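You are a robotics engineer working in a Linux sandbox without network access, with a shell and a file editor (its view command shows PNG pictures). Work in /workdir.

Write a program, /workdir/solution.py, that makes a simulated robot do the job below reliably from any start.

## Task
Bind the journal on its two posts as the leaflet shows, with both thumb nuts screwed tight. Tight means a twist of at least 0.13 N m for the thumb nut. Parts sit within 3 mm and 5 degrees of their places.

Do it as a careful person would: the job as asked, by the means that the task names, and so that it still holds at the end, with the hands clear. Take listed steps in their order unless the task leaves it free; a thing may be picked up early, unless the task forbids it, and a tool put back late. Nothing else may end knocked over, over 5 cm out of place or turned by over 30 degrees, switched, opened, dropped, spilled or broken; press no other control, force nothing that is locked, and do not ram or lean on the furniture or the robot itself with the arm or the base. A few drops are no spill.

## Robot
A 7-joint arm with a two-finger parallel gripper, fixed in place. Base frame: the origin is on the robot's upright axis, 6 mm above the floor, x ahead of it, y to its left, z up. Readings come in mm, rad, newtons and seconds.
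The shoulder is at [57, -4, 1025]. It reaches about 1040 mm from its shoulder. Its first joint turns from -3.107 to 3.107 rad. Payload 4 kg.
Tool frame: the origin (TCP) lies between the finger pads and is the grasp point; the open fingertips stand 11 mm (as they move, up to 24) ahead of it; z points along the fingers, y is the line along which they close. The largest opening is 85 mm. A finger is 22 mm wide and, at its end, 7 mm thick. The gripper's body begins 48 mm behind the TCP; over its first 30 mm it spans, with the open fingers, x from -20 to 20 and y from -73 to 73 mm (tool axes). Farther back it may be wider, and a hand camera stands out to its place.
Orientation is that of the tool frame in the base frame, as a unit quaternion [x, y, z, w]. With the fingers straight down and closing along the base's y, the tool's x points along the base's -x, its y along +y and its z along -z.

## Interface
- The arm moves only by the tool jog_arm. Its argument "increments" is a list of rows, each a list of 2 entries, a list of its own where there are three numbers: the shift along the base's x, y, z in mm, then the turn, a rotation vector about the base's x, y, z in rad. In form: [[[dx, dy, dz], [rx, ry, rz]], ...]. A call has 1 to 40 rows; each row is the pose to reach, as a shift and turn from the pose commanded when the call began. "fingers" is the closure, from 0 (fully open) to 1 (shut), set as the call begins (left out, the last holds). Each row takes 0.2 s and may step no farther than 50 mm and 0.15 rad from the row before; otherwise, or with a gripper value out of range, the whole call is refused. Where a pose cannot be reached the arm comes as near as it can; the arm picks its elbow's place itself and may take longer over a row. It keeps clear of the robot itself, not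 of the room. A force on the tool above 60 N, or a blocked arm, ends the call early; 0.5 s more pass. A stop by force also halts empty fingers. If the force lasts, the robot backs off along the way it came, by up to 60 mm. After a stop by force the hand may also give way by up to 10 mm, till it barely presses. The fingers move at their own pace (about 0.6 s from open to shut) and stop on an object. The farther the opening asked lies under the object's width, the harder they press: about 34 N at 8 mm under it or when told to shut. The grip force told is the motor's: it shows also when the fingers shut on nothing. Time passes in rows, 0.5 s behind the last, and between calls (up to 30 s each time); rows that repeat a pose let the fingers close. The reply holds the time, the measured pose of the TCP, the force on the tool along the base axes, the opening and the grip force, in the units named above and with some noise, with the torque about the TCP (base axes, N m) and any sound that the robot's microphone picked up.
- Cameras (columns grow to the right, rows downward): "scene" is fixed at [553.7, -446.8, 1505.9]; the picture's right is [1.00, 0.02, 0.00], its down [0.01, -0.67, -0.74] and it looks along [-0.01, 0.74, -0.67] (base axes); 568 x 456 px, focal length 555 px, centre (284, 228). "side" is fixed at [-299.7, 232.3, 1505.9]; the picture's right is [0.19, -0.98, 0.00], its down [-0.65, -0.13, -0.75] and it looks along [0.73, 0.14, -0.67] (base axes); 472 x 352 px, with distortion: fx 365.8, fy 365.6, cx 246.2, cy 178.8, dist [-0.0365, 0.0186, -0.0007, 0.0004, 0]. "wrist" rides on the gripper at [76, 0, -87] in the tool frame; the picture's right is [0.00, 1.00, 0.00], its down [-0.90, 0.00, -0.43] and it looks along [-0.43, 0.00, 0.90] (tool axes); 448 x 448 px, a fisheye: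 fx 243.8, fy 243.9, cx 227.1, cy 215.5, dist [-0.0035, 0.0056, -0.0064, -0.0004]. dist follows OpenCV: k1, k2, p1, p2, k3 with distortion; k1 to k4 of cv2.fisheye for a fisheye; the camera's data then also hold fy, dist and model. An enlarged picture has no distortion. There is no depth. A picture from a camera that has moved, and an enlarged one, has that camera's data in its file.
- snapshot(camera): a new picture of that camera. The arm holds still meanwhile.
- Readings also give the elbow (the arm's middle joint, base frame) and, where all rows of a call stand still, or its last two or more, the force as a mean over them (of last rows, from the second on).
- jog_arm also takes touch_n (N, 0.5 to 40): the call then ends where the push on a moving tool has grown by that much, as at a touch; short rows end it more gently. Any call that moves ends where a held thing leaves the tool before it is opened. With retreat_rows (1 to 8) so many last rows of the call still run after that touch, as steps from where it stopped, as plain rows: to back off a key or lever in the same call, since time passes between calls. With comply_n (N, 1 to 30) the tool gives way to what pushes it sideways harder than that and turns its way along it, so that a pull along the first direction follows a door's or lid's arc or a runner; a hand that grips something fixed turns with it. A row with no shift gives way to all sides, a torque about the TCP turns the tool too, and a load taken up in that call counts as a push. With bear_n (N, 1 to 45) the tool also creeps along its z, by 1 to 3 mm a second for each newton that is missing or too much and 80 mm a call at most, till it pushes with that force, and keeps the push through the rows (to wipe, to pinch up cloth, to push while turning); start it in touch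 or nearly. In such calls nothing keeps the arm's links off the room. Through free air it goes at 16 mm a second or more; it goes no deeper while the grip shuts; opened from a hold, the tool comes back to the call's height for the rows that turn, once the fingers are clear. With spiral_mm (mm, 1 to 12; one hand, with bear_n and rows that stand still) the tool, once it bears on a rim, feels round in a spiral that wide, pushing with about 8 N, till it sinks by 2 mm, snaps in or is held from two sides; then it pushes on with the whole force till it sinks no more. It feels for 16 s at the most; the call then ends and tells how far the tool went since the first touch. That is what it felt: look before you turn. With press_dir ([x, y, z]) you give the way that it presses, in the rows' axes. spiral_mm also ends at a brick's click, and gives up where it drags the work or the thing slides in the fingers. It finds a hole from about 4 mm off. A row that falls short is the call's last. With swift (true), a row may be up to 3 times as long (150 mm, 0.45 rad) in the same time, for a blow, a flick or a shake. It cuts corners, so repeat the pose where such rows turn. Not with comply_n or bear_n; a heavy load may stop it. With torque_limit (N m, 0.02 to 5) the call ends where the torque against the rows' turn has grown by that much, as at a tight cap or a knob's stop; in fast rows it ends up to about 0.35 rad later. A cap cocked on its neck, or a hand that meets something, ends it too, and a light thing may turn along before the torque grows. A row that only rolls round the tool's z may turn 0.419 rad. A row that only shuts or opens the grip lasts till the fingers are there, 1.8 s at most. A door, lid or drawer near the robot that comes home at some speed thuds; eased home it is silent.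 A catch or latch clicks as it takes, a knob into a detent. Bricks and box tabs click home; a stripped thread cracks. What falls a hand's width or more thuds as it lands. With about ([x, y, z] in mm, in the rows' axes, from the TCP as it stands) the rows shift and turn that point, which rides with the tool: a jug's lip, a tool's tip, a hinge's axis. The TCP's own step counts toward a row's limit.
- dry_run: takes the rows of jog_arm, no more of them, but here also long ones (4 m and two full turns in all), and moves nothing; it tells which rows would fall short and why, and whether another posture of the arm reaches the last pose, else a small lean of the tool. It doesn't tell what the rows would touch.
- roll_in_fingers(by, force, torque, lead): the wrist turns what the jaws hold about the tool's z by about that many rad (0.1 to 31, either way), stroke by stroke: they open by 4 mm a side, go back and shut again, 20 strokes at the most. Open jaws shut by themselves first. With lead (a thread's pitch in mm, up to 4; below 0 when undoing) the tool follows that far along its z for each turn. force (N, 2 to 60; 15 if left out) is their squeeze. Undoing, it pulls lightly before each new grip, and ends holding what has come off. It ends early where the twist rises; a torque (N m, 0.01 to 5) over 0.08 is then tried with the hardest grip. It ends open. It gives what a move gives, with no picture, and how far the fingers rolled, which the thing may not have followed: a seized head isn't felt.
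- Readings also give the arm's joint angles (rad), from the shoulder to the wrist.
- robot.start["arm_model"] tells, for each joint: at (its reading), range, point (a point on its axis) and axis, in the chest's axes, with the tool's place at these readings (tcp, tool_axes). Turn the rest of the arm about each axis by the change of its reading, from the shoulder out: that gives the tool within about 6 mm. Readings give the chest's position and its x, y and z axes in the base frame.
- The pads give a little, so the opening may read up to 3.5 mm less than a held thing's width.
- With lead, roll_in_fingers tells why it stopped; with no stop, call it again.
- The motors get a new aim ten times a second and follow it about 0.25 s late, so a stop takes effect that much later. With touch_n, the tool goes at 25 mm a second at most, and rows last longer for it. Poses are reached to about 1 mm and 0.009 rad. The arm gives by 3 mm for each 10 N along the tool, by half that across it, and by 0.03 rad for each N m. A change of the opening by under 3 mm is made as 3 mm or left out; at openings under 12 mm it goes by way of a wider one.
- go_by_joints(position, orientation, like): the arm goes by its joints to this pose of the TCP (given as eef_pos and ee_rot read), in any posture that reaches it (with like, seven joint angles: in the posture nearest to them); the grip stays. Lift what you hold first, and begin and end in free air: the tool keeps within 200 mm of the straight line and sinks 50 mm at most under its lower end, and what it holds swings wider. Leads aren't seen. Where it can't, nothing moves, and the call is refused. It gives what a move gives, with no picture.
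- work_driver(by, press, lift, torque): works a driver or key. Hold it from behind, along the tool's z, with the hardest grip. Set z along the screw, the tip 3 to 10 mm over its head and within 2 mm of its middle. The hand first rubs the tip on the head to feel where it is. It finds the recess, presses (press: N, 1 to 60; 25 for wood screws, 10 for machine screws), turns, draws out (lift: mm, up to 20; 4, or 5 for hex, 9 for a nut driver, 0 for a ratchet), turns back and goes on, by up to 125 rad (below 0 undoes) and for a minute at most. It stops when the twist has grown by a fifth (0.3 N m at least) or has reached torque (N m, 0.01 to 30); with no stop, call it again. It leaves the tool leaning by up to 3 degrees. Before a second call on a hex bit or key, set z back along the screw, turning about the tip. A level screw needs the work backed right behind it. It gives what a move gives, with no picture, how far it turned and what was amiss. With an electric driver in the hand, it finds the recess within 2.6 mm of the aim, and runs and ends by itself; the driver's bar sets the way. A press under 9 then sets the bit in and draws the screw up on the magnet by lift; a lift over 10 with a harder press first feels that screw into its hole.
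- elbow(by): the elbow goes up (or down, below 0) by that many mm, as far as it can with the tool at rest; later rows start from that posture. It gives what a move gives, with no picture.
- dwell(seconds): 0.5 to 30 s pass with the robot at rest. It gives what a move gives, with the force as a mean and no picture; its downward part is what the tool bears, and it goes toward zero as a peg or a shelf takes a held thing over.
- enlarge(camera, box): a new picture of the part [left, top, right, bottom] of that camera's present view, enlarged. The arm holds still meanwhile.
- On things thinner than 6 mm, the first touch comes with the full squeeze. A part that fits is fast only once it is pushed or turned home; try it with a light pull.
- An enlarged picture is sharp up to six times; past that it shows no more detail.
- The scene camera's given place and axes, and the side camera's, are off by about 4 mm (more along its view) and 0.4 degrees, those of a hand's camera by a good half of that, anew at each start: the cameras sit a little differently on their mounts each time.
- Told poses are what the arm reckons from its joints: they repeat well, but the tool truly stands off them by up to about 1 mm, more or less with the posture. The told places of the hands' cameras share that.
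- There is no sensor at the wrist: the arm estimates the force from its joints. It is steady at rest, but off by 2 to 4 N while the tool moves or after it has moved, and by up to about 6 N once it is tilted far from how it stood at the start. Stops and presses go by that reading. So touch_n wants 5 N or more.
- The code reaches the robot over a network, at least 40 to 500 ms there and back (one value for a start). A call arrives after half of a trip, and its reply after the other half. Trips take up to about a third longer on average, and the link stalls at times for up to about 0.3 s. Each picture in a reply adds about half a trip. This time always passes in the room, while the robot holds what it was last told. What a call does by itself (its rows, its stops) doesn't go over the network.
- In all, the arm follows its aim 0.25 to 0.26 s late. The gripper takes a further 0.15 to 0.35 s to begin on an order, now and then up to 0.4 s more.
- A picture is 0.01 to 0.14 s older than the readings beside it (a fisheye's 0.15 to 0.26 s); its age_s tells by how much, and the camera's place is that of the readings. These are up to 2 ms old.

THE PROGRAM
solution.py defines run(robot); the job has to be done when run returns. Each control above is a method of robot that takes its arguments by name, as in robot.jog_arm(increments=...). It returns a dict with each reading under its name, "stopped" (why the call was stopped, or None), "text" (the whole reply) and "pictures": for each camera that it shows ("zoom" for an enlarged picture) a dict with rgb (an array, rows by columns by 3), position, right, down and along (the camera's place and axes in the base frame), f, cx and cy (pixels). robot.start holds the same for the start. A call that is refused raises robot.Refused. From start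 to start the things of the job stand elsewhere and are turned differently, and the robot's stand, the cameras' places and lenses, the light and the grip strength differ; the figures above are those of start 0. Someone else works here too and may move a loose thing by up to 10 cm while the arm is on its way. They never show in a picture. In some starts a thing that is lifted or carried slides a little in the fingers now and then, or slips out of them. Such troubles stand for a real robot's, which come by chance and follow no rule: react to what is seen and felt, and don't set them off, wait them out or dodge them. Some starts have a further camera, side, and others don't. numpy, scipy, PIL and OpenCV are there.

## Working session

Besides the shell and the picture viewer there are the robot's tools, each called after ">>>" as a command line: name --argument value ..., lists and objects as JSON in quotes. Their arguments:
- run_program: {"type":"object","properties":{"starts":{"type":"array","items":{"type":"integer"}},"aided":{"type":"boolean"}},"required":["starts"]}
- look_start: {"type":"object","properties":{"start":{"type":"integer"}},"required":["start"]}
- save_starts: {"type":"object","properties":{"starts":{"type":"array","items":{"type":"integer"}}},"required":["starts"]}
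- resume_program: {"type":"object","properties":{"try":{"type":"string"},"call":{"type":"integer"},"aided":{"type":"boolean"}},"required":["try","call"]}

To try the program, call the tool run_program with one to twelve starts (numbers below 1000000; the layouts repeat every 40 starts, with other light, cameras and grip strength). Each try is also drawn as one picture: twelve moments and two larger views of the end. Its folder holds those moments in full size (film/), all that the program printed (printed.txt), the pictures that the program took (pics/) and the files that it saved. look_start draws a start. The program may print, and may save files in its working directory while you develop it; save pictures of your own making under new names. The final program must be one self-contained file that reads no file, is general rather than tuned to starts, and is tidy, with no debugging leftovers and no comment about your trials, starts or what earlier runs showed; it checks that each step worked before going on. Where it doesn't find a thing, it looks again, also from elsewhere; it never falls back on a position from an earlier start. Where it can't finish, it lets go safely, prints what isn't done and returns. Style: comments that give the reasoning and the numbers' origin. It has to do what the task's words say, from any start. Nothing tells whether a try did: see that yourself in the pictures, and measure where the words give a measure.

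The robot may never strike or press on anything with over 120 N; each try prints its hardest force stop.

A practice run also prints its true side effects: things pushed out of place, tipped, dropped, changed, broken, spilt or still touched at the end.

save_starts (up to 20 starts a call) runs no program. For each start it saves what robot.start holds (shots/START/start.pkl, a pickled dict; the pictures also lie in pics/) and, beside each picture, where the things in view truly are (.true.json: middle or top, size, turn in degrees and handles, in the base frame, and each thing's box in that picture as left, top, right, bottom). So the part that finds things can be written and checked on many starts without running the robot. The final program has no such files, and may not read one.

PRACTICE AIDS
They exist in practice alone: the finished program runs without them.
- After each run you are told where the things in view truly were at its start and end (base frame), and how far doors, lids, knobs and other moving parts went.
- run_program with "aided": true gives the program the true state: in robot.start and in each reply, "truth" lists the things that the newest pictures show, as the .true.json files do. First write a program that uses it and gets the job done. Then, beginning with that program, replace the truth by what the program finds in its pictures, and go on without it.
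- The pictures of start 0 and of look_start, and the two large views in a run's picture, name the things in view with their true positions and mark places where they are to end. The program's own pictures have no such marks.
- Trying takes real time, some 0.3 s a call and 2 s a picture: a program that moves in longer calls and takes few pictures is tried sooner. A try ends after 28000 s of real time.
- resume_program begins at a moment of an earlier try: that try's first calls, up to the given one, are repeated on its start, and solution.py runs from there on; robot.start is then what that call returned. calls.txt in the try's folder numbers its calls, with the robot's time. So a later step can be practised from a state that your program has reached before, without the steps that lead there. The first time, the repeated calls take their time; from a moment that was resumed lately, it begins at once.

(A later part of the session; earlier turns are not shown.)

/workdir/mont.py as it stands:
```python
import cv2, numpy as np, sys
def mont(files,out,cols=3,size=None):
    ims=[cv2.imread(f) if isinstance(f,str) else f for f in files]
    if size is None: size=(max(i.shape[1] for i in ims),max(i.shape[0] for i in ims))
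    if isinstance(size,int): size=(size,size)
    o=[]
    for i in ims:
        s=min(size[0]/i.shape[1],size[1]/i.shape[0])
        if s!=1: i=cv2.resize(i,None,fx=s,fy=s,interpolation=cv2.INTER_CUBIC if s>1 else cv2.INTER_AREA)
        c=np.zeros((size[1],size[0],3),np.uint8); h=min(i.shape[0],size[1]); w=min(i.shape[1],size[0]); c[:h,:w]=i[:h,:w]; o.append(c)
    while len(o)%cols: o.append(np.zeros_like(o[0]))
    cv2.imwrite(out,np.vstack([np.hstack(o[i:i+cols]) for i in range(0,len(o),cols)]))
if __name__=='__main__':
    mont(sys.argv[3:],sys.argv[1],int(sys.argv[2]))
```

```bash
cd /workdir && sed -n 1,400p src/g_job.py
```

```text
# ----------------------------------------------------------------------------------------- the job

STEPS = [step for page in PAGES for step in
         [(page, None)] + [(NUT if page is PAGES[-1] else BEAD, post) for post in (0, 1)]]
TOUCH = 8.0           # N; the force estimate wanders by up to 4 N while the tool moves
HINT, SURE = 12, 26   # evidence for a ring: marks and corners reach 20, a flat ring has 38 or more


@dataclass(eq=False)
class Load:
    """What the fingers hold."""
    kind: object
    width: float
    held: np.ndarray      # its pose in the tool frame

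    @property
    def points(self):
        return apply(self.held, body_points(self.kind))

    @property
    def underside(self):
        return SHEET_THICKNESS if isinstance(self.kind, Page) else RING_HEIGHT / 2

    @property
    def holes(self):
        """Their lower mouths, in its own frame."""
        return at_height(HOLES if isinstance(self.kind, Page) else np.zeros((1, 2)), -self.underside)


@dataclass(eq=False)
class Grasp:
    tool: np.ndarray
    load: Load
    direct: bool          # whether the thing can go on the posts like this, without being set down


class Job:
    def __init__(self, robot):
        self.arm = Arm(robot)
        self.board = None   # pose
        self.tips = None    # where the posts' tips were last seen; the journal has 2 mm of play in the jig
        self.loose = []     # things known to lie about
        self.bound = []     # things on the posts
        self.load = None
        self.fumbles = []   # tool poses of grasps that have failed in this step

    # ------------------------------------------------------------------------------------ moving

    def terrain(self, margin):
        return Terrain(self.board, self.tips, self.loose + self.bound, margin, (margin + 4,) * 2)

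    def go(self, goal, pace=20, **options):
        """A straight move that has to arrive."""
        if not self.arm.move(goal, pace, **options):
            raise Setback(f"a move ended early ({self.arm.stopped or 'out of reach'})")

    def rise(self, by):
        self.go(shifted(self.arm.aim, Z * by))

    def travel(self, goal):
        """Go anywhere, no higher than needed, so that a part that slips doesn't fall far."""
        arm = self.arm
        way = arm.way_to(goal)
        poses = [way(share) for share in np.linspace(0, 1, 100)]
        lifts = np.zeros(len(poses))
        if self.board is not None:
            terrain = self.terrain(8)
            np.maximum(terrain.heights, 15, out=terrain.heights)  # a loose thing may have been moved
            points = hand_points(round(arm.opening))
            points = np.r_[points, self.load.points] if self.load else points
            lifts = np.array([10 - terrain.clearance(pose, points) for pose in poses]).clip(0)
            # The arm cuts corners, so it rises 20 mm early and on a slope.
            swept = np.array([apply(pose, [[0, 0, 0], [90, 0, 0]]) for pose in poses])
            gone = np.r_[0, np.linalg.norm(np.diff(swept, axis=0), axis=2).max(1).cumsum()]
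            lifts = (lifts - 0.7 * (np.abs(gone - gone[:, None]) - 20).clip(0)).max(1)
        path = [shifted(pose, Z * lift) for pose, lift in zip(poses, lifts)]
        if lifts[0] > 6:
            self.go(path[0], 30)
        if not arm.follow(path + [goal] * int(lifts[-1] <= 6), 35):
            raise Setback(f"a move ended early ({arm.stopped or 'out of reach'})")
        if lifts[-1] > 6:
            self.go(goal)

    def look_from(self, eye, target, out):
        """Bring the camera to the eye, or as near as the arm reaches, with its axis on the target and
        the picture's top towards out."""
        for pull in range(0, 400, 20):
            place = eye - self.arm.outwards(eye) * pull
            along = unit(target - place)
            down = unit(along * (along @ out) - out)
            tool = pose_of(place, np.array([np.cross(down, along), down, along]).T) @ inverse(CAMERA_MOUNT)
            if self.arm.strain(tool) < 15:
                self.travel(tool)
                self.arm.raise_elbow()
                return
        raise Setback("the camera can't be brought there")

    # ----------------------------------------------------------------------------------- finding

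    def pages(self):
        return [thing for thing in self.loose + self.bound if isinstance(thing.kind, Page)]

    def find_board(self):
        """Find the jig from above, and calibrate the wrist camera on it."""
        arm = self.arm
        # The room's camera looks at the work; a table is about 750 mm high.
        scene = arm.robot.start["pictures"]["scene"]
        work = scene["position"] + scene["along"] * (755 - scene["position"][2]) / scene["along"][2]
        arm.set_opening(STROKE)
        for swivel in (0, 0.45, -0.45, 0.9, -0.9):
            out = turn(Z * swivel) @ arm.outwards(work)
            centre = np.array([*(arm.shoulder + out * 500)[:2], work[2]])
            self.board = None
            try:
                self.look_from(centre + Z * 470, centre - out * 150, out)
                score, board = find_jig(arm.picture_round(centre, 420), centre)
                if score > 0.5 and self.calibrate_on(board):
                    return
            except Setback as setback:
                print(f"Looking for the jig: {setback}.")
        raise GiveUp("the jig wasn't found")

    def calibrate_on(self, board):
        arm = self.arm
        views = [arm.picture_round(board[:3, 3], 120)]
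        board = slide_model(views[0], jig_model, board, 12, blur=1.5)[1]
        self.set_board(fit_edges(views[0], jig_model, board, (6, 4, 2, 1), (9, 9, 20, 1e-4, 1e-4, 0.2)))
        if edge_support(views[0], jig_model, self.board) < 0.45:
            return False
        # Rolls show the camera's place across the tool, leans its place along it.
        out = arm.outwards(self.board[:3, 3])
        for roll, outward, sideways in ((0, 0, 0), (1.5, 0.1, 0.38), (1.5, 0.1, -0.38),
                                        (0, 0.4, 0), (-1.5, 0.1, -0.38), (-1.5, 0.1, 0.38)):
            axes = fingers_down(np.arctan2(out[1], out[0]) + np.pi + roll, np.cross(out, Z) * outward + out * sideways)
            self.travel(pose_of(apply(self.board, [5, 0, 0]) - axes @ [30, 0, 150], axes))
            views.append(arm.picture(apply(self.board, at_height(JIG * 1.12, 0))))
        arm.correction, board, misfit = calibrate(views, self.board)
        self.set_board(board)
        return misfit < 0.8

    def set_board(self, pose):
        self.board, self.tips = pose, apply(pose, at_height(HOLES, POST_HEIGHT))

    def survey(self, thorough):
        """Map the loose things anew. From over the board's front edge the camera also sees what lies
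        on the table before it; a thorough survey looks from behind too, and on top of the pages."""
        self.loose, hints = [], []
        here = apply(inverse(self.board), self.arm.pose[:3, 3])
        first = 200 if here[0] > 0 else -200
        lookouts = [(first, -135, -125), (-first, -135, -125)]
        lookouts += [(-first, 110, -70), (first, 110, -70)] * thorough
        for x, y, aim in lookouts:
            self.look_from(apply(self.board, [x, y, 420]), apply(self.board, [x, aim, 0]), self.board[:3, 1])
            tiles = [self.arm.picture(apply(self.board, at_height(rectangle(-150, 150, -120, 120) + middle, 0)))
                     for middle in itertools.product((x - 140, x + 140), (-100, 115))]
            xs, ys = np.arange(x - 285, x + 285, 1.5), np.arange(-215, 230, 1.5)
            self.find_pages(tiles, xs[::2], ys[::2], thorough)
            hints += self.find_rings(tiles, xs, ys, thorough)
        looked_at = []
        for ring in sorted(hints, key=lambda thing: -thing.evidence):
            if self.lacks(BEAD, NUT) and len(looked_at) < 8 and self.is_new(ring, looked_at):
                looked_at.append(ring)
                if self.confirm(ring) and self.is_new(ring):
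                    self.loose.append(ring)

    def find_pages(self, tiles, xs, ys, thorough):
        frame = shifted(self.board, Z * 13)  # the height of an ornament on the board
        image, covered = top_view(tiles, frame, xs, ys)
        clues = [(score, page, apply(frame, [xs[column], ys[row], 0])) for page in PAGES
                 for score, row, column in peaks(ornament_scores(image, xs[1] - xs[0], page) * covered,
                                                 0.12 if thorough else 0.25, 2, 14)]
        for _, page, ornament in sorted(clues, key=lambda clue: -clue[0]):
            if any(thing.kind is page or (thing in self.loose and np.linalg.norm(
                    apply(inverse(thing.pose), ornament)[:2]) < 40) for thing in self.pages()):
                continue
            view = self.arm.picture_round(ornament, 125 if thorough else 105)
            # A page that has slipped may lie on the stack or hang on the posts, at any height.
            raised = [view.onto_plane(view.project(ornament), ornament + Z * up) for up in (25, 50, 75) * thorough]
            places = [ornament] + [place for place in raised if inside(JIG, apply(inverse(frame), place), 70)]
            support, pose = max((search_page(view, page, place, 10, (15, 32) if thorough else (15,))
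                                 for place in places), key=lambda fit: fit[0])
            if support > 0.55 and page_kind(view, pose) is page:
                self.loose.append(Thing(page, pose))

    def floors(self, view, point):
        """The heights in the board frame of what a ring that shows at this point could be lying on."""
        tops = [(self.board, BOARD), (shifted(self.board, Z * SHEET_THICKNESS), SHEET)]
        tops += [(pose_of(tip - Z * THREAD), polygon(1, 8)) for tip in self.tips]  # caught where the thread ends
        for page in self.pages():
            tops += [(page.pose, SHEET), (page.pose @ pose_of(Z * page.kind.height), page.kind.ornament)]
        heights = []
        for pose, outline in sorted(tops, key=lambda top: -top[0][2, 3]):
            middle = view.onto_plane(view.project(point), apply(pose, Z * RING_HEIGHT / 2), pose[:3, 2])
            if inside(outline, apply(inverse(pose), middle), 10):
                heights.append(round(middle[2] - RING_HEIGHT / 2 - self.board[2, 3], 1))
            if inside(outline, apply(inverse(pose), middle), -10):
                return heights
        return heights + [TABLE_Z]

    def find_rings(self, tiles, xs, ys, thorough):
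        """Map the rings that clearly lie flat, and return the hints of others."""
        frame = shifted(self.board, Z * 5)
        image, covered = top_view(tiles, frame, xs, ys)
        grid = np.dstack(np.meshgrid(xs, ys))
        free = covered & (grid[..., 1] > TABLE_FRONT + 4) & (grid[..., 1] < LEAFLET[0, 1] - 12)
        if not thorough:
            sheets = [apply(page.pose, at_height(SHEET, 0)) for page in self.pages()]
            for corners in sheets + [apply(self.board, at_height(JIG, JIG_HEIGHT))]:
                outline = apply(inverse(frame), tiles[0].onto_plane(tiles[0].project(corners), frame[:3, 3]))
                free &= ~inside(outline[:, :2], grid, 3)
        zooms, hints = [], []
        cell = xs[1] - xs[0]
        scores = np.maximum(blob_scores(image, cell), bore_scores(image, cell)) * free
        for _, row, column in peaks(scores, 0.25, 60 if thorough else 28, 17 / cell):
            if not self.lacks(BEAD, NUT):
                break
            point = apply(frame, [xs[column], ys[row], 0])
            around = point + at_height(polygon(22, 8), 0)
            view = next((zoom for zoom in zooms if zoom.shows(around).all()), None)
            if view is None:
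                view = self.arm.picture(around)
                zooms.append(view)
            ring = search_ring(view, point, self.board, self.floors(view, point), 7)
            if ring and ring.evidence > HINT and self.is_new(ring):
                clear = ring.evidence > SURE and abs(ring.pose[2, 2]) > 0.95 and not self.fumbled(ring)
                (self.loose if clear else hints).append(ring)
        return hints

    def is_new(self, ring, others=()):
        """Whether a ring is neither on the map, nor one of the others, nor in its place on a post."""
        local = apply(inverse(self.board), ring.pose[:3, 3])
        caught = ring.kind is BEAD and STEPS[len(self.bound)][0] is BEAD and local[2] > POST_HEIGHT - THREAD
        if np.linalg.norm(local[:2] - HOLES, axis=1).min() < 9 and not caught:
            return False
        return all(np.linalg.norm((thing.pose - ring.pose)[:2, 3]) > 13
                   for thing in [*self.loose, *others] if isinstance(thing.kind, Ring))

    def fumbled(self, thing):
        return sum(np.linalg.norm((tool - thing.pose)[:2, 3]) < 20 for tool in self.fumbles)

    def lacks(self, *kinds):
        """Whether fewer things of one of these kinds are known than the steps to come need."""
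        needed, known = [kind for kind, _ in STEPS[len(self.bound):]], [thing.kind for thing in self.loose]
        return any(known.count(kind) < needed.count(kind) for kind in kinds)

    def take_stock(self, kind):
        """Survey, and look harder if the thing wanted or any ring is missing: a stray ring might
        otherwise be buried in the stack."""
        self.survey(thorough=False)
        if self.lacks(kind, BEAD, NUT):
            self.survey(thorough=True)

    def confirm(self, ring):
        """From above, a ring on its side is a mere rectangle, like many a mark; so look at its face."""
        point, axis = ring.pose[:3, 3], ring.pose[:3, 2]
        sides = [unit((way + 1e-3 * X) * [1, 1, 0]) for way in (axis, -axis) if way[2] > -0.2]
        for side in sorted(sides, key=lambda side: abs(np.hypot(*(point + 110 * side - self.arm.shoulder)[:2]) - 500)):
            try:
                self.look_from(point + 110 * side + 230 * Z, point, side)
            except Setback:
                continue
            if self.look_closely(ring) is not None:
                return True
        return False

    def choose(self, kind, post):
        """The handiest loose thing of a kind that can be gripped. One that lies on a page goes first."""
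        def cost(thing):
            place = thing.pose[:3, 3]
            return (np.linalg.norm((place - self.board[:3, 3])[:2]) + 500 * (abs(thing.pose[2, 2]) < 0.95)
                    + 300 * self.fumbled(thing)
                    - 5000 * any(inside(SHEET, apply(inverse(page.pose), place), 2) for page in self.pages()))

        for fresh in (False, True):
            if fresh:
                self.take_stock(kind)
            for thing in sorted((thing for thing in self.loose if thing.kind is kind), key=cost):
                grasp = self.plan_grasp(thing, post, self.board)
                if grasp:
                    return thing, grasp
        raise GiveUp(f"no {kind.name} was found that can be gripped")

    def look_closely(self, thing):
        """Measure a thing anew from just above it. Returns the board's pose as it shows beside the
        thing, since its edge matters for a ring on the table; None if the thing isn't there."""
        point, board = thing.pose[:3, 3], self.board
        if isinstance(thing.kind, Page):
            view = self.arm.picture(apply(thing.pose, at_height(SHEET * 1.25, 0)))
            guess = slide_model(view, page_model(thing.kind), thing.pose, 10, thing.pose[:3, 2], 1.5)[1]
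            support, pose = fit_page(view, thing.kind, guess)
            if support < 0.6:
                support, pose = search_page(view, thing.kind, apply(thing.pose, [ORNAMENT_X, 0, 10]), 20)
            if support < 0.55 or page_kind(view, pose) is not thing.kind:
                return None
            thing.pose = pose
            return board
        for reach in (7, 22):
            view = self.arm.picture_round(point, reach + 19)
            if not inside(BOARD, apply(inverse(board), point), -20):
                board = fit_edges(view, board_model, self.board, (3, 1.5, 0.8), (2, 2, 0.01, 1e-5, 1e-5, 1e-5))
            found = search_ring(view, point, board, self.floors(view, point), reach)
            if found and found.evidence > SURE:
                thing.kind, thing.pose, thing.evidence = found.kind, found.pose, found.evidence
                return board
        return None

    # ---------------------------------------------------------------------------------- planning

    def seat(self, kind, post):
        """Where the next thing of this kind belongs."""
        pages = sum(isinstance(thing.kind, Page) for thing in self.bound)
        layers = SHEET_THICKNESS + pages * (SHEET_THICKNESS + RING_HEIGHT)  # up to the top of the rings
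        if isinstance(kind, Ring):
            return pose_of(self.tips[post] + Z * (layers - RING_HEIGHT / 2 - POST_HEIGHT), self.board[:3, :3])
        across = unit(self.tips[1] - self.tips[0])
        spine = pose_of(self.tips.mean(0), np.array([np.cross(across, Z), across, Z]).T)
        return spine @ pose_of([-HOLES[0, 0], 0, layers + SHEET_THICKNESS - POST_HEIGHT])

    def posts_terrain(self, post, leeway=0):
        """A ring's own post passes between the fingers."""
        margins = [1.5 if index == post else 6 - leeway for index in (0, 1)]
        return Terrain(self.board, self.tips, self.bound, 2 - leeway / 2, margins)

    def shortfall(self, load, tool, terrain, leeway):
        """How far above this tool pose the hand has to let go to stay clear; infinite if that won't do.
        Plans keep a reserve, which the leeway gives up once the load is in the fingers."""
        skew, off_axis = angle_between(load.held[:3, 2], -Z) / DEG, np.hypot(*load.held[:2, 3])
        if skew > 32 + leeway or (load.kind is NUT and max(skew - 3, off_axis - 1) > leeway):
            return np.inf  # a nut is turned by rolling the tool, so it has to be held coaxially
        short = max(0.0, 1 - terrain.hand_clearance(tool, load.width))
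        # The palm keeps the lowest beads off their seats; past the thread they slide down by themselves.
        may_fall = self.tips[0, 2] - 2 * THREAD - (tool @ load.held)[2, 3] if load.kind is BEAD else 0
        return short if short <= max(may_fall, 0) + leeway else np.inf

    def plan_threading(self, load, post, terrain, since, leeway=0):
        """A cost, and the tool pose with the load on its seat; infinite if it can't get there."""
        seat = self.seat(load.kind, post)
        is_page = isinstance(load.kind, Page)
        options = []
        for yaw in [0] if is_page else np.arange(0, 360, 15) * DEG:
            tool = nudged(seat, [0, 0, 0, 0, 0, yaw]) @ inverse(load.held)
            options.append((self.arm.strain(shifted(tool, Z * (self.tips[0, 2] - seat[2, 3] + 20)), since), tool))
        hidden = (~past_hand(apply(load.held, at_height(HOLES, 0)), load.width)).sum() if is_page else 0
        best = np.inf, None
        for cost, tool in sorted(options, key=lambda option: option[0]):
            if cost < best[0] and self.arm.posture(tool) is not None:
                cost += 8 * hidden + 0.3 * self.shortfall(load, tool, terrain, leeway)
                best = min(best, (cost, tool), key=lambda option: option[0])
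        return best

    def plan_grasp(self, thing, post, board):
        """The best grasp, if there is any."""
        others = [other for other in self.loose + self.bound if other is not thing]
        terrain, at_posts = Terrain(board, self.tips, others, 2.5, (2.5, 2.5)), self.posts_terrain(post)
        if isinstance(thing.kind, Page):
            terrain.add_thing(thing, 0, ornament=False)
        best = np.inf, None
        for cost, axes, offset, width, middle, line in sorted(grasp_options(thing), key=lambda option: option[0]):
            if cost >= best[0]:
                break
            tool = pose_of(middle - axes @ [offset, 0, fingertip_z(width) - 6], axes)
            cost += self.arm.strain(shifted(tool, Z * LOOK))
            cost += 10 * sum(np.linalg.norm((tool - failed)[:3, 3]) < 20 and abs(tool[:3, 1] @ failed[:3, 1]) > 0.9
                             for failed in self.fumbles)
            if cost >= best[0] or self.arm.posture(tool) is None:
                continue
            tool = shifted(tool, Z * max(0.0, GAP - terrain.hand_clearance(tool, width)))
            overlap = pad_overlap(tool, width, middle, line)
            cost += 2 * max(0.0, 7 - overlap)
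            if overlap < 3.5 or cost >= best[0]:
                continue
            load = Load(thing.kind, width, facing_hand(thing.kind, inverse(tool) @ thing.pose))
            threading = self.plan_threading(load, post, at_posts, tool)[0]
            detour = 25 + release_attitude(load.kind, load.held, width)[0] if threading > 25 else np.inf
            if cost + min(threading, detour) < best[0]:
                best = cost + min(threading, detour), Grasp(tool, load, threading < detour)
        return best[1]

    def plan_spot(self, avoid):
        """A tool pose that sets the load down on a free part of the board, within easy reach."""
        load, arm = self.load, self.arm
        is_page = isinstance(load.kind, Page)
        attitude = release_attitude(load.kind, load.held, load.width)[1]
        terrain, roomy = self.terrain(3), self.terrain(6 if is_page else 22)
        spots = at_height(grid_points(np.arange(-345, 346, 15), np.arange(-135, 136, 15)), 0)
        spots = spots[(roomy.under(spots) <= 0) & (is_page | inside(BOARD, spots, -45))]
        places = apply(self.board, spots)
        costs = (0.01 * np.linalg.norm((places - arm.pose[:3, 3])[:, :2], axis=1)
                 + 0.03 * np.abs(np.linalg.norm((places - arm.shoulder)[:, :2], axis=1) - 500))
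        for place in avoid:
            costs[np.linalg.norm((places - place)[:, :2], axis=1) < 60] = np.inf
        best = np.inf, None
        for index, yaw in itertools.product(np.argsort(costs), np.arange(0, 360, 15) * DEG):
            if costs[index] + 1 >= best[0]:
                break
            axes = turn(Z * yaw) @ attitude
            tool = pose_of(places[index] - axes @ load.held[:3, 3], axes)
            points = apply(terrain.to_board @ tool, load.points)
            if is_page and roomy.under(points).max() > 0:
                continue
```

```bash
cd /workdir && sed -n 400,760p src/g_job.py
```

```text
                continue
            lift = max(0.5 - points[:, 2].min(), GAP - (apply(tool, hand_points(round(load.width)))
                                                       - self.board[:3, 3])[:, 2].min())
            tool = shifted(tool, Z * lift)
            cost = costs[index] + arm.strain(tool)
            if is_page:  # it is to be taken up again with the camera on the side of the holes
                cost += arm.strain(pose_of(tool[:3, 3], fingers_down(heading(axes @ load.held[:3, :3]))), tool)
            if cost < best[0] and terrain.hand_clearance(tool, load.width) > 0.5:
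                best = cost, tool
        if best[1] is None:
            raise GiveUp(f"there is no room to set the {load.kind.name} down")
        return best[1]

    # ---------------------------------------------------------------------------------- handling

    def pick(self, kind, post):
        """Take up a thing of this kind. Returns whether it can go straight on the posts."""
        thing, grasp = self.choose(kind, post)
        try:
            grasp = self.approach(thing, grasp, post)
            self.grip(thing, grasp)
        except Setback:
            self.fumbles.append(grasp.tool)
            raise
        return grasp.direct

    def approach(self, thing, grasp, post):
        """Look at a thing from just over its grasp, and return the grasp for where it really is."""
        kind = thing.kind
        for _ in range(3):
            self.open_for(grasp.load)
            self.travel(shifted(grasp.tool, Z * LOOK))
            board = self.look_closely(thing)
            if board is None or thing.kind is not kind:
                raise Setback(f"the {kind.name} isn't where it was seen")
            before, grasp = grasp.tool, self.plan_grasp(thing, post, board)
            if grasp is None:
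                raise Setback(f"there is no room to grip the {kind.name}")
            step = inverse(before) @ grasp.tool
            if np.linalg.norm(step[:3, 3]) < 15 and np.linalg.norm(turn_vector(step[:3, :3])) < 0.3:
                break  # the look was taken from near enough to hold for this grasp
        return grasp

    def grip(self, thing, grasp):
        arm = self.arm
        self.open_for(grasp.load)
        self.travel(shifted(grasp.tool, Z * 40))
        if not arm.move(grasp.tool, 8, touch_n=TOUCH) and np.linalg.norm((arm.pose - grasp.tool)[:3, 3]) > 2.5:
            raise Setback(f"the hand met something on its way down to the {thing.kind.name}")
        arm.set_opening(0)
        self.loose.remove(thing)
        self.load = Load(thing.kind, grasp.load.width, facing_hand(thing.kind, inverse(arm.pose) @ thing.pose))
        self.check_grip()
        self.rise(30)
        self.measure_load()

    def open_for(self, load):
        if abs(self.arm.opening - load.width - PLAY) > 3:
            self.arm.set_opening(load.width + PLAY)

    def holding(self):
        return self.load is not None and self.arm.opening > self.load.width - 6

    def check_grip(self):
        """The opening may read up to 3.5 mm less than the width held."""
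        if not self.holding() or self.arm.opening > self.load.width + 2.5:
            raise Setback(f"the {self.load.kind.name} isn't in the fingers as planned")

    def measure_load(self):
        """See how the load sits in the fingers: it can slide along the pads and swivel between them."""
        self.check_grip()
        load, tool = self.load, self.arm.pose
        is_page = isinstance(load.kind, Page)
        model = sheet_model if is_page else ring_model(load.kind)
        view = self.arm.picture(apply(tool @ load.held, body_points(load.kind) * (1.15 if is_page else 1.9)))
        pivot = pose_of([0, 0, fingertip_z(load.width) - 4])
        best = 0.0, None
        for swivel in np.array([0, 10, -10, 22, -22, 36, -36]) * DEG:
            guess = tool @ nudged(pivot, [0, 0, 0, 0, swivel, 0]) @ inverse(pivot) @ load.held
            guess = slide_model(view, model, guess, 7, tool[:3, 2], 1.0 if is_page else 0.5)[1]
            pose = fit_edges(view, model, guess, (4, 2, 1, 0.7) if is_page else (2, 1, 0.6, 0.4),
                             (4, 1, 2, 0.04, 0.2, 0.05), tool[:3, :3])
            best = max(best, (edge_support(view, model, pose, 0.35), pose), key=lambda fit: fit[0])
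            if best[0] > 0.75:
                break
        if best[0] < 0.45:
            raise Setback(f"the {load.kind.name} can't be made out in the fingers")
        load.held = facing_hand(load.kind, inverse(tool) @ best[1])
        return view

    def let_go(self):
        self.arm.set_opening(self.load.width + PLAY)
        self.load = None

    def set_down(self):
        """Put the load on a free spot, from where it can be gripped square."""
        arm, load, avoid = self.arm, self.load, []
        for _ in range(3):
            tool = self.plan_spot(avoid)
            self.travel(shifted(tool, Z * 30))
            if arm.move(tool, 8, touch_n=TOUCH) or arm.pose[2, 3] < tool[2, 3] + 3 or not self.holding():
                break
            avoid.append(tool[:3, 3])
            self.rise(30)
        pose = arm.pose @ load.held
        self.let_go()
        self.rise(40)
        if isinstance(load.kind, Ring) and abs(pose[2, 2]) > 0.5:
            pose = pose_of([*pose[:2, 3], self.board[2, 3] + RING_HEIGHT / 2], self.board[:3, :3])
        self.loose.append(Thing(load.kind, pose, evidence=50))

    def find_tips(self, post):
        """Measure one post's tip, or both, in the arm's present reckoning. False unless all are seen."""
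        wanted, seen = (0, 1) if post is None else (post,), {}
        for index in wanted:
            guess = self.board @ pose_of([*HOLES[index], POST_HEIGHT])
            view = self.arm.picture_round(guess[:3, 3], 10)
            pose = slide_model(view, tip_model, guess, 5, blur=0.2)[1]
            pose = fit_edges(view, tip_model, pose, (0.6, 0.4, 0.3), (1, 1, 0.05, 1e-4, 1e-4, 1e-4))
            if edge_support(view, tip_model, pose, 0.2) > 0.45:
                seen[index] = pose[:2, 3] - self.tips[index, :2]
        if seen:  # a tip that isn't seen has moved like the other
            self.tips[:, :2] += np.array(list(seen.values()))
        return len(seen) == len(wanted)

    def carry_to_posts(self, post):
        """Bring the load beside the posts and measure their tips.

        The tool is already turned as it will be, and the camera as plumb over the tips as it can be
        with a clear view, so that the errors of the arm's reckoning and of the camera's mount drop out.
        """
        arm, load = self.arm, self.load
        tool = self.plan_threading(load, post, self.posts_terrain(post, LEEWAY), arm.aim, LEEWAY)[1]
        if tool is None:
            raise Setback(f"the {load.kind.name} can't be threaded in this grip")
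        tool = shifted(tool, Z * (self.tips[0, 2] + HOVER + 7 + load.underside - (tool @ load.held)[2, 3]))
        tips = self.tips if post is None else self.tips[[post]]
        shifts = at_height(grid_points(*[np.arange(-160, 161, 10)] * 2), 0)
        around = np.concatenate([tip + at_height(polygon(8, 8), 0) for tip in tips]) - shifts[:, None]
        camera, to_load = tool @ CAMERA_MOUNT, inverse(tool @ load.held)
        rays = unit(around - camera[:3, 3])
        behind_load = inside(SHEET if post is None else polygon(load.kind.radius, 8),
                             sight_crossings(apply(to_load, around), apply(to_load, camera[:3, 3])), 8)
        clear = past_hand(apply(inverse(tool), around), load.width) & ~behind_load & (rays @ camera[:3, 2] > 0.72)
        # Expected errors: the tips' height is known to 0.7 mm, and the reckoning drifts by 0.4 % of a move.
        errors = 0.7 * np.tan(np.arccos(-rays[..., 2])).max(1) + 0.004 * np.linalg.norm(shifts, axis=1)
        lookouts = (shifted(tool, shifts[index]) for index in np.argsort(errors) if clear[index].all())
        self.travel(next((pose for pose in lookouts if arm.posture(pose) is not None), tool))
        self.check_grip()
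        if not self.find_tips(post):
            raise Setback("the posts' tips aren't to be seen")

    def hole_offsets(self, post):
        """From the tips to the load's holes."""
        return apply(self.arm.pose @ self.load.held, self.load.holes) - (self.tips if post is None else self.tips[post])

    def over_tips(self, post, height):
        """The aim that puts the load level, with its holes this high over the tips."""
        part, seat = self.arm.pose @ self.load.held, self.seat(self.load.kind, post)
        axes = (seat if post is None else level(part))[:3, :3]  # a ring's turn about its bore is free
        goal = pose_of([*seat[:2, 3], self.tips[0, 2] + height + self.load.underside], axes)
        return goal @ inverse(part) @ self.arm.aim

    def line_up(self, post):
        """Bring the load's holes over the tips; it is measured again after each move, as it may slide."""
        for _ in range(6):
            self.measure_load()
            # The arm's rounding leaves up to 0.7 mm; the posts' chamfers take 1.5 mm.
            offsets = self.hole_offsets(post) - Z * HOVER
            if (np.linalg.norm(offsets[:, :2], axis=1).max() < 0.9 and np.abs(offsets[:, 2]).max() < 1.5
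                    and angle_between((self.arm.pose @ self.load.held)[:3, 2], Z) < 3 * DEG):
                return
            self.go(self.over_tips(post, HOVER), 15)
        raise Setback(f"the {self.load.kind.name} can't be lined up with the posts")

    def enter(self, post):
        """Lower the load over the tips. A miss swivels it in the fingers before much force is felt,
        so the camera has to confirm it."""
        height = 3 - THREAD
        arrived = self.arm.move(self.over_tips(post, height), 3, touch_n=TOUCH)
        self.measure_load()
        return arrived and self.hole_offsets(post)[:, 2].max() < height + 2.5

    def pass_step(self, post, release):
        """Where the thread ends, a hole catches on the post unless it is central to half a millimetre.
        A caught load is at a known height to the tips, so one view then gives its offset precisely."""
        arm, load = self.arm, self.load
        heights = 1.5 - THREAD, max(-5 - THREAD, release - 1)
        for _ in range(6):
            arm.follow([self.over_tips(post, height) for height in heights], 1.5, touch_n=6)
            eye = self.measure_load().eye
            part, excess = arm.pose @ load.held, self.hole_offsets(post)[:, 2] + THREAD
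            if excess.max() < -1.5:
                return True
            if abs(excess.mean()) < 2:
                ray = apply(part, load.holes).mean(0) - eye
                load.held = inverse(arm.pose) @ shifted(part, -excess.mean() * ray / ray[2])
                self.find_tips(post)
        return False

    def thread(self, post):
        """Put the load on the posts, lower it to its seat, let go and see that it lies there."""
        arm, load = self.arm, self.load
        for _ in range(4):
            self.carry_to_posts(post)
            self.line_up(post)
            above = arm.aim
            release = self.seat(load.kind, post)[2, 3] - load.underside - self.tips[0, 2]
            release += self.shortfall(load, self.over_tips(post, release), self.posts_terrain(post, LEEWAY), LEEWAY)
            if release > -THREAD - 2:
                raise Setback(f"the {load.kind.name} has slid too far in the fingers")
            if self.enter(post) and self.pass_step(post, release):
                rest = self.hole_offsets(post)[:, 2].mean() - release - 0.5
                if rest > 0.5:
                    arm.move(shifted(arm.aim, -Z * rest), 8 if rest > 10 else 2, touch_n=TOUCH)
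                if self.hole_offsets(post)[:, 2].mean() < release + 3:
                    break
            self.check_grip()
            self.rise(above[2, 3] - arm.aim[2, 3])
        else:
            raise Setback(f"the {load.kind.name} doesn't go on the posts")
        self.let_go()
        self.rise(above[2, 3] + 8 - arm.aim[2, 3])
        if not self.is_seated(load.kind, post, self.find_on_posts(load.kind, post)):
            raise Setback(f"the {load.kind.name} isn't in its place")

    def start_nut(self, post):
        """Set the nut on the thread, some 4 mm down the post, and give it half a turn."""
        self.carry_to_posts(post)
        self.line_up(post)
        self.arm.move(self.over_tips(post, -THREAD), 1.5, touch_n=6)
        self.measure_load()
        if self.hole_offsets(post)[0, 2] > -2.5 or angle_between((self.arm.pose @ self.load.held)[:3, 2], Z) > 6 * DEG:
            raise Setback("the nut doesn't sit square on the post")
        self.arm.roll(3)
        self.load = None

    def tighten(self, post):
        """Run down the nut that is on a post, till it lies on the cover and the twist has risen."""
        arm, twisted = self.arm, False
        for _ in range(9):  # it takes six turns, and a call makes about two and a half
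            nut = self.find_on_posts(NUT, post)
            if nut is None:
                raise Setback("the nut isn't to be seen on its post")
            if twisted and self.is_seated(NUT, post, nut):
                return self.rise(40)
            # The hand gives way while it rolls, so it is set back on the nut's axis each time.
            self.go(self.nut_grip(nut, yaw_and_lean(arm.aim[:3, :3])[0]), 8, touch_n=TOUCH)
            if twisted:  # hard before it is down: it is cocked, and half a turn back frees it
                arm.roll(-3)
            twisted = arm.roll(31)
        raise Setback("the nut doesn't come tight")

    @staticmethod
    def nut_grip(nut, yaw):
        return pose_of(nut[:3, 3] + Z * (fingertip_z(2 * NUT.radius) + 2 - RING_HEIGHT / 2), fingers_down(yaw))

    def find_on_posts(self, kind, post):
        """The pose of a thing of this kind on or just over its seat, seen from where the hand is; or None."""
        seat, model = self.seat(kind, post), model_of(kind)
        view = self.arm.picture(apply(seat, body_points(kind) * (1.2 if isinstance(kind, Page) else 2.2)))
        pose = slide_model(view, model, seat, 6 if kind is NUT else 3, blur=0.6)[1]
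        pose = fit_edges(view, model, pose, (2, 1, 0.6, 0.4), (3, 3, 1 if kind is BEAD else 3, 0.03, 0.03, 0.03))
        found = edge_support(view, model, pose, 0.4) > 0.5 and np.linalg.norm((pose - seat)[:2, 3]) < 5
        return pose if found else None

    def is_seated(self, kind, post, pose):
        """The cover and the nuts can stick 3 mm over their seats, the other parts only much higher."""
        return pose is not None and pose[2, 3] - self.seat(kind, post)[2, 3] < (2 if kind in (PAGES[-1], NUT) else 4)

    # --------------------------------------------------------------------------------- the steps

    def empty_hand(self):
        """After a setback: what is still held goes to a free spot."""
        self.arm.jog([self.arm.aim] * 2)
        if self.holding():
            self.arm.move(shifted(self.arm.aim, Z * 25))
            with suppress(Setback):
                self.measure_load()
            self.set_down()
        elif self.load:
            self.let_go()

    def inspect(self, kind, post):
        """Look from either side for this step's thing on its seat: it may have fallen into place."""
        middle, across = self.seat(kind, post)[:3, 3], self.board[:3, 1]
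        for side in (-70, 70):
            self.look_from(middle + self.board[:3, :3] @ [side, -50, 260 + self.board[2, 3] - middle[2]],
                           middle - 60 * across, across)
            if self.arm.opening < STROKE - 3:
                self.arm.set_opening(STROKE)
            pose = self.find_on_posts(kind, post)
            if pose is not None:
                return pose
        return None

    def recover(self, kind, post):
        """Get an empty hand and a true map again. Returns whether that has finished the step."""
        self.empty_hand()
        pose = self.inspect(kind, post)
        if kind is NUT and pose is not None:
            grips_above = [shifted(self.nut_grip(pose, yaw * DEG), Z * 22) for yaw in range(0, 360, 30)]
            self.arm.set_opening(2 * NUT.radius + PLAY)
            self.travel(min(grips_above, key=self.arm.strain))
            self.tighten(post)
            return True
        if self.is_seated(kind, post, pose):
            return True
        self.take_stock(kind)
        return False

    def add(self, kind, post):
        """One step of the leaflet."""
        troubled, self.fumbles = False, []
        for _ in range(12):
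            try:
                if troubled and self.recover(kind, post):
                    break
                troubled = False
                if not self.pick(kind, post):
                    self.set_down()
                elif kind is NUT:
                    self.start_nut(post)
                    self.tighten(post)
                    break
                else:
                    self.thread(post)
                    break
            except (Setback, self.arm.robot.Refused) as setback:
                print(f"Part {len(self.bound) + 1}: {setback}.")
                troubled = True
        else:
            raise GiveUp(f"the {kind.name} couldn't be put on")
        self.bound.append(Thing(kind, self.seat(kind, post)))

    def withdraw(self):
        """Leave nothing in the fingers, and lift the hand clear of the work."""
        arm = self.arm
        with suppress(Setback, GiveUp, arm.robot.Refused):
            self.empty_hand()
        if self.holding():
            arm.move(shifted(arm.aim, -Z * 150), 8, touch_n=TOUCH)
            self.let_go()
        arm.move(shifted(arm.aim, Z * 100))


def run(robot):
    job = Job(robot)
    try:
        job.find_board()
        for kind, post in STEPS:
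            job.add(kind, post)
        print("The journal is bound and both nuts are tight.")
    except (GiveUp, robot.Refused) as reason:
        missing = ", ".join(kind.name for kind, _ in STEPS[len(job.bound):])
        print(f"Stopped, as {reason}. Not done: {missing}.")
    job.withdraw()
```

```bash
cd /workdir && cat dev/trace.py dev/e7.py dev/lib.py dev/ed.py build.sh; ls runs runs/020_start10 dev
```

```text
# ---- development only: trace of the steps, and every view
import pickle as _pk, time as _tm, traceback as _tb
np.set_printoptions(precision=2,suppress=True,linewidth=200)
LOG=[]; STACK=[]; JOB=[None]; TR=open('trace.txt','w')
def T(*a): print(*a,file=TR,flush=True)
_print=print
def print(*a,**k):
    _print(*a,**k)
    if 'file' not in k:
        T('!!',*a); SETBACKS.append(a)
        if len(SETBACKS)==MAXSET and a[0].startswith('Part'): raise GiveUp('dev: too many setbacks')
SETBACKS=[]; MAXSET=6; MAXTIME=1800
_vi=View.__init__
def _init(self,picture,correction,opening):
    _vi(self,picture,correction,opening); self.n=len(LOG)
    p=dict(picture); p['rgb']=cv2.imencode('.jpg',p['rgb'][...,::-1],[1,95,cv2.IMWRITE_JPEG_SAMPLING_FACTOR,cv2.IMWRITE_JPEG_SAMPLING_FACTOR_444])[1]
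    LOG.append(dict(picture=p,correction=correction.copy(),opening=opening,tag='/'.join(STACK[-2:]),step=len(JOB[0].bound),fits=[],arm=JOB[0].arm.pose.copy(),load=JOB[0].load and (JOB[0].load.kind.name,JOB[0].load.width,JOB[0].load.held.copy())))
View.__init__=_init
def _b(pose):
    B=JOB[0].board
    if B is None or pose is None: return pose
    p=inverse(B)@pose; return '%s y%.0f t%.1f'%(p[:3,3].round(1),heading(p)/DEG,min(angle_between(p[:3,2],Z),angle_between(p[:3,2],-Z))/DEG)
def _h(l): return '%s sk%.1f'%(l.held[:3,3].round(2),angle_between(l.held[:3,2],-Z)/DEG) if l else None
_es=edge_support
SUP=[0]
def edge_support(view,model,pose,tolerance=0.3):
    r=_es(view,model,pose,tolerance)
    if len(model(apply(inverse(pose),view.eye)))>45 or model is tip_model: SUP[0]=r
    if hasattr(view,'n'): LOG[view.n]['fits'].append((edge_pixels(view,model,pose)[1].astype(np.float32),r))
    return r
_sr=search_ring
def search_ring(view,*a):
    r=_sr(view,*a)
    if r and r.evidence>5: LOG[view.n]['fits'].append((edge_pixels(view,ring_model(r.kind),r.pose)[1].astype(np.float32),r.evidence))
    return r
def _wrap(name,show=None):
    f=getattr(Job,name)
    def g(self,*a,**k):
        JOB[0]=self; STACK.append(name); t=_tm.process_time()
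        try: r=f(self,*a,**k)
        finally: STACK.pop()
        if show: T('%s[c%d v%d %.1fs]'%(name,CALLS[0],len(LOG)-1,_tm.process_time()-t),show(self,r,*a,**k))
        return r
    setattr(Job,name,g)
def _things(s,l=None): return '; '.join('%s %s e%.0f'%(t.kind.name.split()[-1 if isinstance(t.kind,Ring) else 0],_b(t.pose),t.evidence) for t in (s.loose if l is None else l))
for _n,_s in dict(
    find_board=lambda s,r:(s.board[:3,3],round(heading(s.board)/DEG,1),s.arm.correction[:3,3]),
    survey=lambda s,r,thorough:'%s %d beads %d nuts: '%(thorough,sum(t.kind is BEAD for t in s.loose),sum(t.kind is NUT for t in s.loose))+_things(s),
    find_pages=None,find_rings=lambda s,r,*a:'hints '+_things(s,r),
    look_closely=lambda s,r,t:'%s %s e%.0f sup%.2f %s'%(t.kind.name,_b(t.pose),t.evidence,SUP[0],'' if r is not None else 'NOT THERE'),
    plan_grasp=lambda s,r,*a:r and '%s held %s direct %s'%(_b(r.tool),_h(r.load),r.direct),
    take_stock=lambda s,r,*a:'%d beads %d nuts %d pages'%(sum(t.kind is BEAD for t in s.loose),sum(t.kind is NUT for t in s.loose),len(s.pages())),confirm=None,
    pick=lambda s,r,*a:'open %.1f q%s'%(s.arm.opening,s.arm.joints[[2,3,6]]),
    measure_load=lambda s,r:'%s sup%.2f part %s F%s'%(_h(s.load),SUP[0],_b(s.arm.pose@s.load.held),s.arm.force.round(1)),
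    find_tips=lambda s,r,p:'%s %s sup%.2f %s'%(r,apply(inverse(s.board),s.tips if p is None else s.tips[p])[...,:2].ravel(),SUP[0],'off %s'%s.hole_offsets(p).ravel() if 'pass_step' in STACK else ''),
    pass_step=None,
    plan_spot=lambda s,r,*a:_b(r),
    set_down=lambda s,r:_b(s.loose[-1].pose),
    find_on_posts=lambda s,r,*a:'%s sup%.2f'%(_b(r),SUP[0]),
    add=lambda s,r,k,p:'==== %d %s done at %.0f s, wall %.0f'%(len(s.bound),k.name,NOW[0],_tm.time()-T0),
    ).items(): _wrap(_n,_s)
CALLS=[0]; NOW=[0]; T0=_tm.time(); LATE=[]
class _Robot:
    def __init__(self,robot): self._r=robot; self.start=robot.start; self.Refused=robot.Refused
    def __getattr__(self,name):
        f=getattr(self._r,name)
        def g(**k):
            r=f(**k); CALLS[0]+=1
            if r.get('stopped') or 'bear_n' in k or name=='roll_in_fingers' or 'sound' in r['text']:
                keep=[l for l in r['text'].split('\n') if not l.startswith(('ee_rot','gripper_f','joint a','elbow','chest','joints allow','time_s'))]
                T('  call',CALLS[0],name,{a:b for a,b in k.items() if a!='increments'},' | '.join(keep).replace('the force on the tool changed by as much as was asked; the commanded pose now lies on the row\'s line, as far along as the tool got','TOUCH'))
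            NOW[0]=r.get('time_s',NOW[0])
            if NOW[0]>MAXTIME and not LATE: LATE.append(1); raise GiveUp('dev: time')
            return r
        return g
_run=run
def run(robot):
    _t0=_tm.time()
    try: _run(_Robot(robot))
    except Exception: T(_tb.format_exc()); _print(_tb.format_exc()[-600:])
    finally:
        j=JOB[0]; T('wall %.0f s'%(_tm.time()-_t0))
        _pk.dump(dict(log=LOG,B=j.board,correction=j.arm.correction),open('log.pkl','wb'))


# ---- experiment: the awkward things only
MAXTIME=900; MAXSET=5
_choose=Job.choose
def _awk(s,t):
    p=inverse(s.board)@t.pose
    return (1-abs(p[2,2]))*1000+ (p[2,3]<-5)*30 + (p[1,3]<0)*5+abs(np.hypot(*(t.pose[:3,3]-s.arm.shoulder)[:2])-520)/30
def choose(s,kind,post):
    for t in sorted((t for t in s.loose if t.kind is kind),key=lambda t:-_awk(s,t)-1e4*(t.evidence==50)):
        g=s.plan_grasp(t,post,s.board)
        if g: return t,g
    return _choose(s,kind,post)
Job.choose=choose
_seat=Job.seat
Job.seat=lambda s,k,p: pose_of(s.tips[p]-5*Z,s.board[:3,:3]) if k is NUT else _seat(s,k,p)
_tight=Job.tighten
def tighten(s,post):
    if not FULL[0]:
        s.find_on_posts(NUT,post); return s.rise(40)
    _tight(s,post)
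    arm=s.arm
    s.go(shifted(arm.aim,-40*Z),8); arm.roll(6)
    arm.set_opening(0); base=arm.aim.copy()
    for a in (0,1,2,3,4,2,0,-1,-2,-3,-4,-6,-8,-12,-16,-24,-32):
        r=arm.robot.jog_arm(increments=[[[0,0,0],[0,0,-0.018*(a-PREV[0])]]]*4); PREV[0]=a
        T('twist',a,r['moment'],r['joint angles'][6],r['gripper_force'])
    arm.read(r); arm.aim=arm.pose.copy(); arm.set_opening(33); s.rise(40)
Job.tighten=tighten
FULL=[False]; PREV=[0]
def _run(robot):
    job=Job(robot)
    try:
        job.find_board(); job.take_stock(PAGES[0])
        pages=sorted(job.pages(),key=lambda t:-_awk(job,t))
        nuts=[t for t in job.loose if t.kind is NUT and abs(t.pose[2,2])<0.95]
        FULL[0]=any(abs(t.pose[2,2])<0.1 for t in nuts)
        todo=[(NUT,0)]*bool(nuts)
        todo=[(pages[0].kind,None),(BEAD,0),(BEAD,1)]+todo
        rest=list(STEPS)
        for st in todo: rest.remove(st)
        STEPS[:]=todo+rest
        for kind,post in todo: job.add(kind,post)
    except GiveUp as r: _print('gave up',r)
    job.withdraw()
import glob,pickle,sys,time
sys.path.insert(0,'/workdir')
import mont
for _f in sorted(glob.glob('/workdir/src/[a-z]_*.py')): exec(compile(open(_f).read(),_f,'exec'))
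np.set_printoptions(precision=2,suppress=True,linewidth=220)
def load(run):
    d=pickle.load(open(f'/workdir/runs/{run}/log.pkl','rb'))
    d['views']=[]
    for l in d['log']:
        d['views'].append(None if l['picture']['rgb'].ndim<3 else getview(l))
    return d
def draw(v,items=(),scale=1,crop=None,text=None):
    im=cv2.resize(np.ascontiguousarray(v.rgb[...,::-1]).astype(np.uint8),None,fx=scale,fy=scale,interpolation=cv2.INTER_CUBIC)
    for k,(model,pose) in enumerate(items):
        _,px,_=edge_pixels(v,model,pose)
        for p in px: cv2.circle(im,tuple(np.round(((p+.5)*scale-.5)*16).astype(int)),12,[(0,255,0),(255,0,255),(255,255,0)][k%3],-1,cv2.LINE_AA,4)
    if crop is not None:
        c=(v.project(crop[0])*scale).astype(int); r=int(crop[1]/v.pixel_size(crop[0])*scale)
        im=cv2.getRectSubPix(im,(2*r,2*r),(float(c[0]),float(c[1])))
        im=cv2.resize(im,(300,300),interpolation=cv2.INTER_CUBIC)
    if text: cv2.putText(im,text,(3,14),0,0.5,(255,255,255),1,cv2.LINE_AA)
    return im
import colorsys
def truth_pages(d):
    return {next(p for p in PAGES if p.name.split()[0]==t['name'].split()[0]):t for t in d['truth'] if 'bead' not in t['name']}

def getview(l):
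    p=dict(l['picture'])
    if p['rgb'].ndim<3: p['rgb']=cv2.imdecode(p['rgb'],1)[...,::-1]
    v=View(p,l['correction'],l['opening']); v.tag=l['tag']; return v
def show(run,idx,out='/tmp/a.png',cols=5,size=300):
    d=load(run); ims=[]
    for i in idx:
        l=d['log'][i]; im=draw(getview(l),text='%d %s %s'%(i,l['tag'].split('/')[-1],' '.join('%.2f'%f[1] for f in l['fits'][:1])))
        fits=l['fits'] if 'ring' in l['tag'] else sorted([f for f in l['fits'] if len(f[0])>0.7*max(len(g[0]) for g in l['fits'])],key=lambda f:-f[1])[:1]
        for px,_ in fits:
            for p in px: cv2.circle(im,tuple(np.round(p*16).astype(int)),14,(0,255,0),-1,cv2.LINE_AA,4)
        ims.append(im)
    mont.mont(ims,out,cols,size)
if __name__=='__main__':
    show(sys.argv[1],[i for a in sys.argv[2].split(',') for i in (range(int(a.split('-')[0]),int(a.split('-')[-1])+1))],cols=int(sys.argv[3]) if len(sys.argv)>3 else 5,size=int(sys.argv[4]) if len(sys.argv)>4 else 300)
class Ed:
    def __init__(s,p): s.p=p; s.s=open(p).read()
    def __enter__(s): return s
    def __exit__(s,*a):
        if a[0] is None: open(s.p,'w').write(s.s)
    def rep(s,a,b):
        assert s.s.count(a)==1,(s.s.count(a),a)
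        s.s=s.s.replace(a,b)
    def between(s,a,b,new):
        i=s.s.index(a); j=s.s.index(b,i) if b else len(s.s); s.s=s.s[:i]+new+s.s[j:]
#!/bin/sh
# build.sh [extra dev files]: concatenate the sources into solution.py
cd /workdir && cat src/[a-z]_*.py "$@" > solution.py && python3 -m py_compile solution.py && wc -l solution.py
dev:
ba.py
e1.py
e2.py
e3.py
e4.py
e5.py
e6.py
e7.py
ed.py
lib.py
log.py
m1.py
meas.py
meas2.py
meas3.py
mock.py
p1.py
p2.py
s1.py
trace.py
x0.py

runs:
002_start0
003_start0
004_start0
005_start0
006_start0
007_start0
008_start0
009_start0
010_start0
011_start0
011_start1
011_start10
011_start11
011_start12
011_start13
011_start16
011_start3
011_start4
011_start9
012_start10
012_start11
013_start2
014_start2
015_start2
016_start2
017_start2
017_start5
018_start2
018_start5
018_start6
018_start7
019_start0
019_start10
019_start11
019_start12
019_start13
019_start9
020_start0
020_start10
020_start11
020_start12
020_start13
020_start9

runs/020_start10:
calls.txt
film
film.png
log.pkl
pics
printed.txt
solution.py
trace.txt
```

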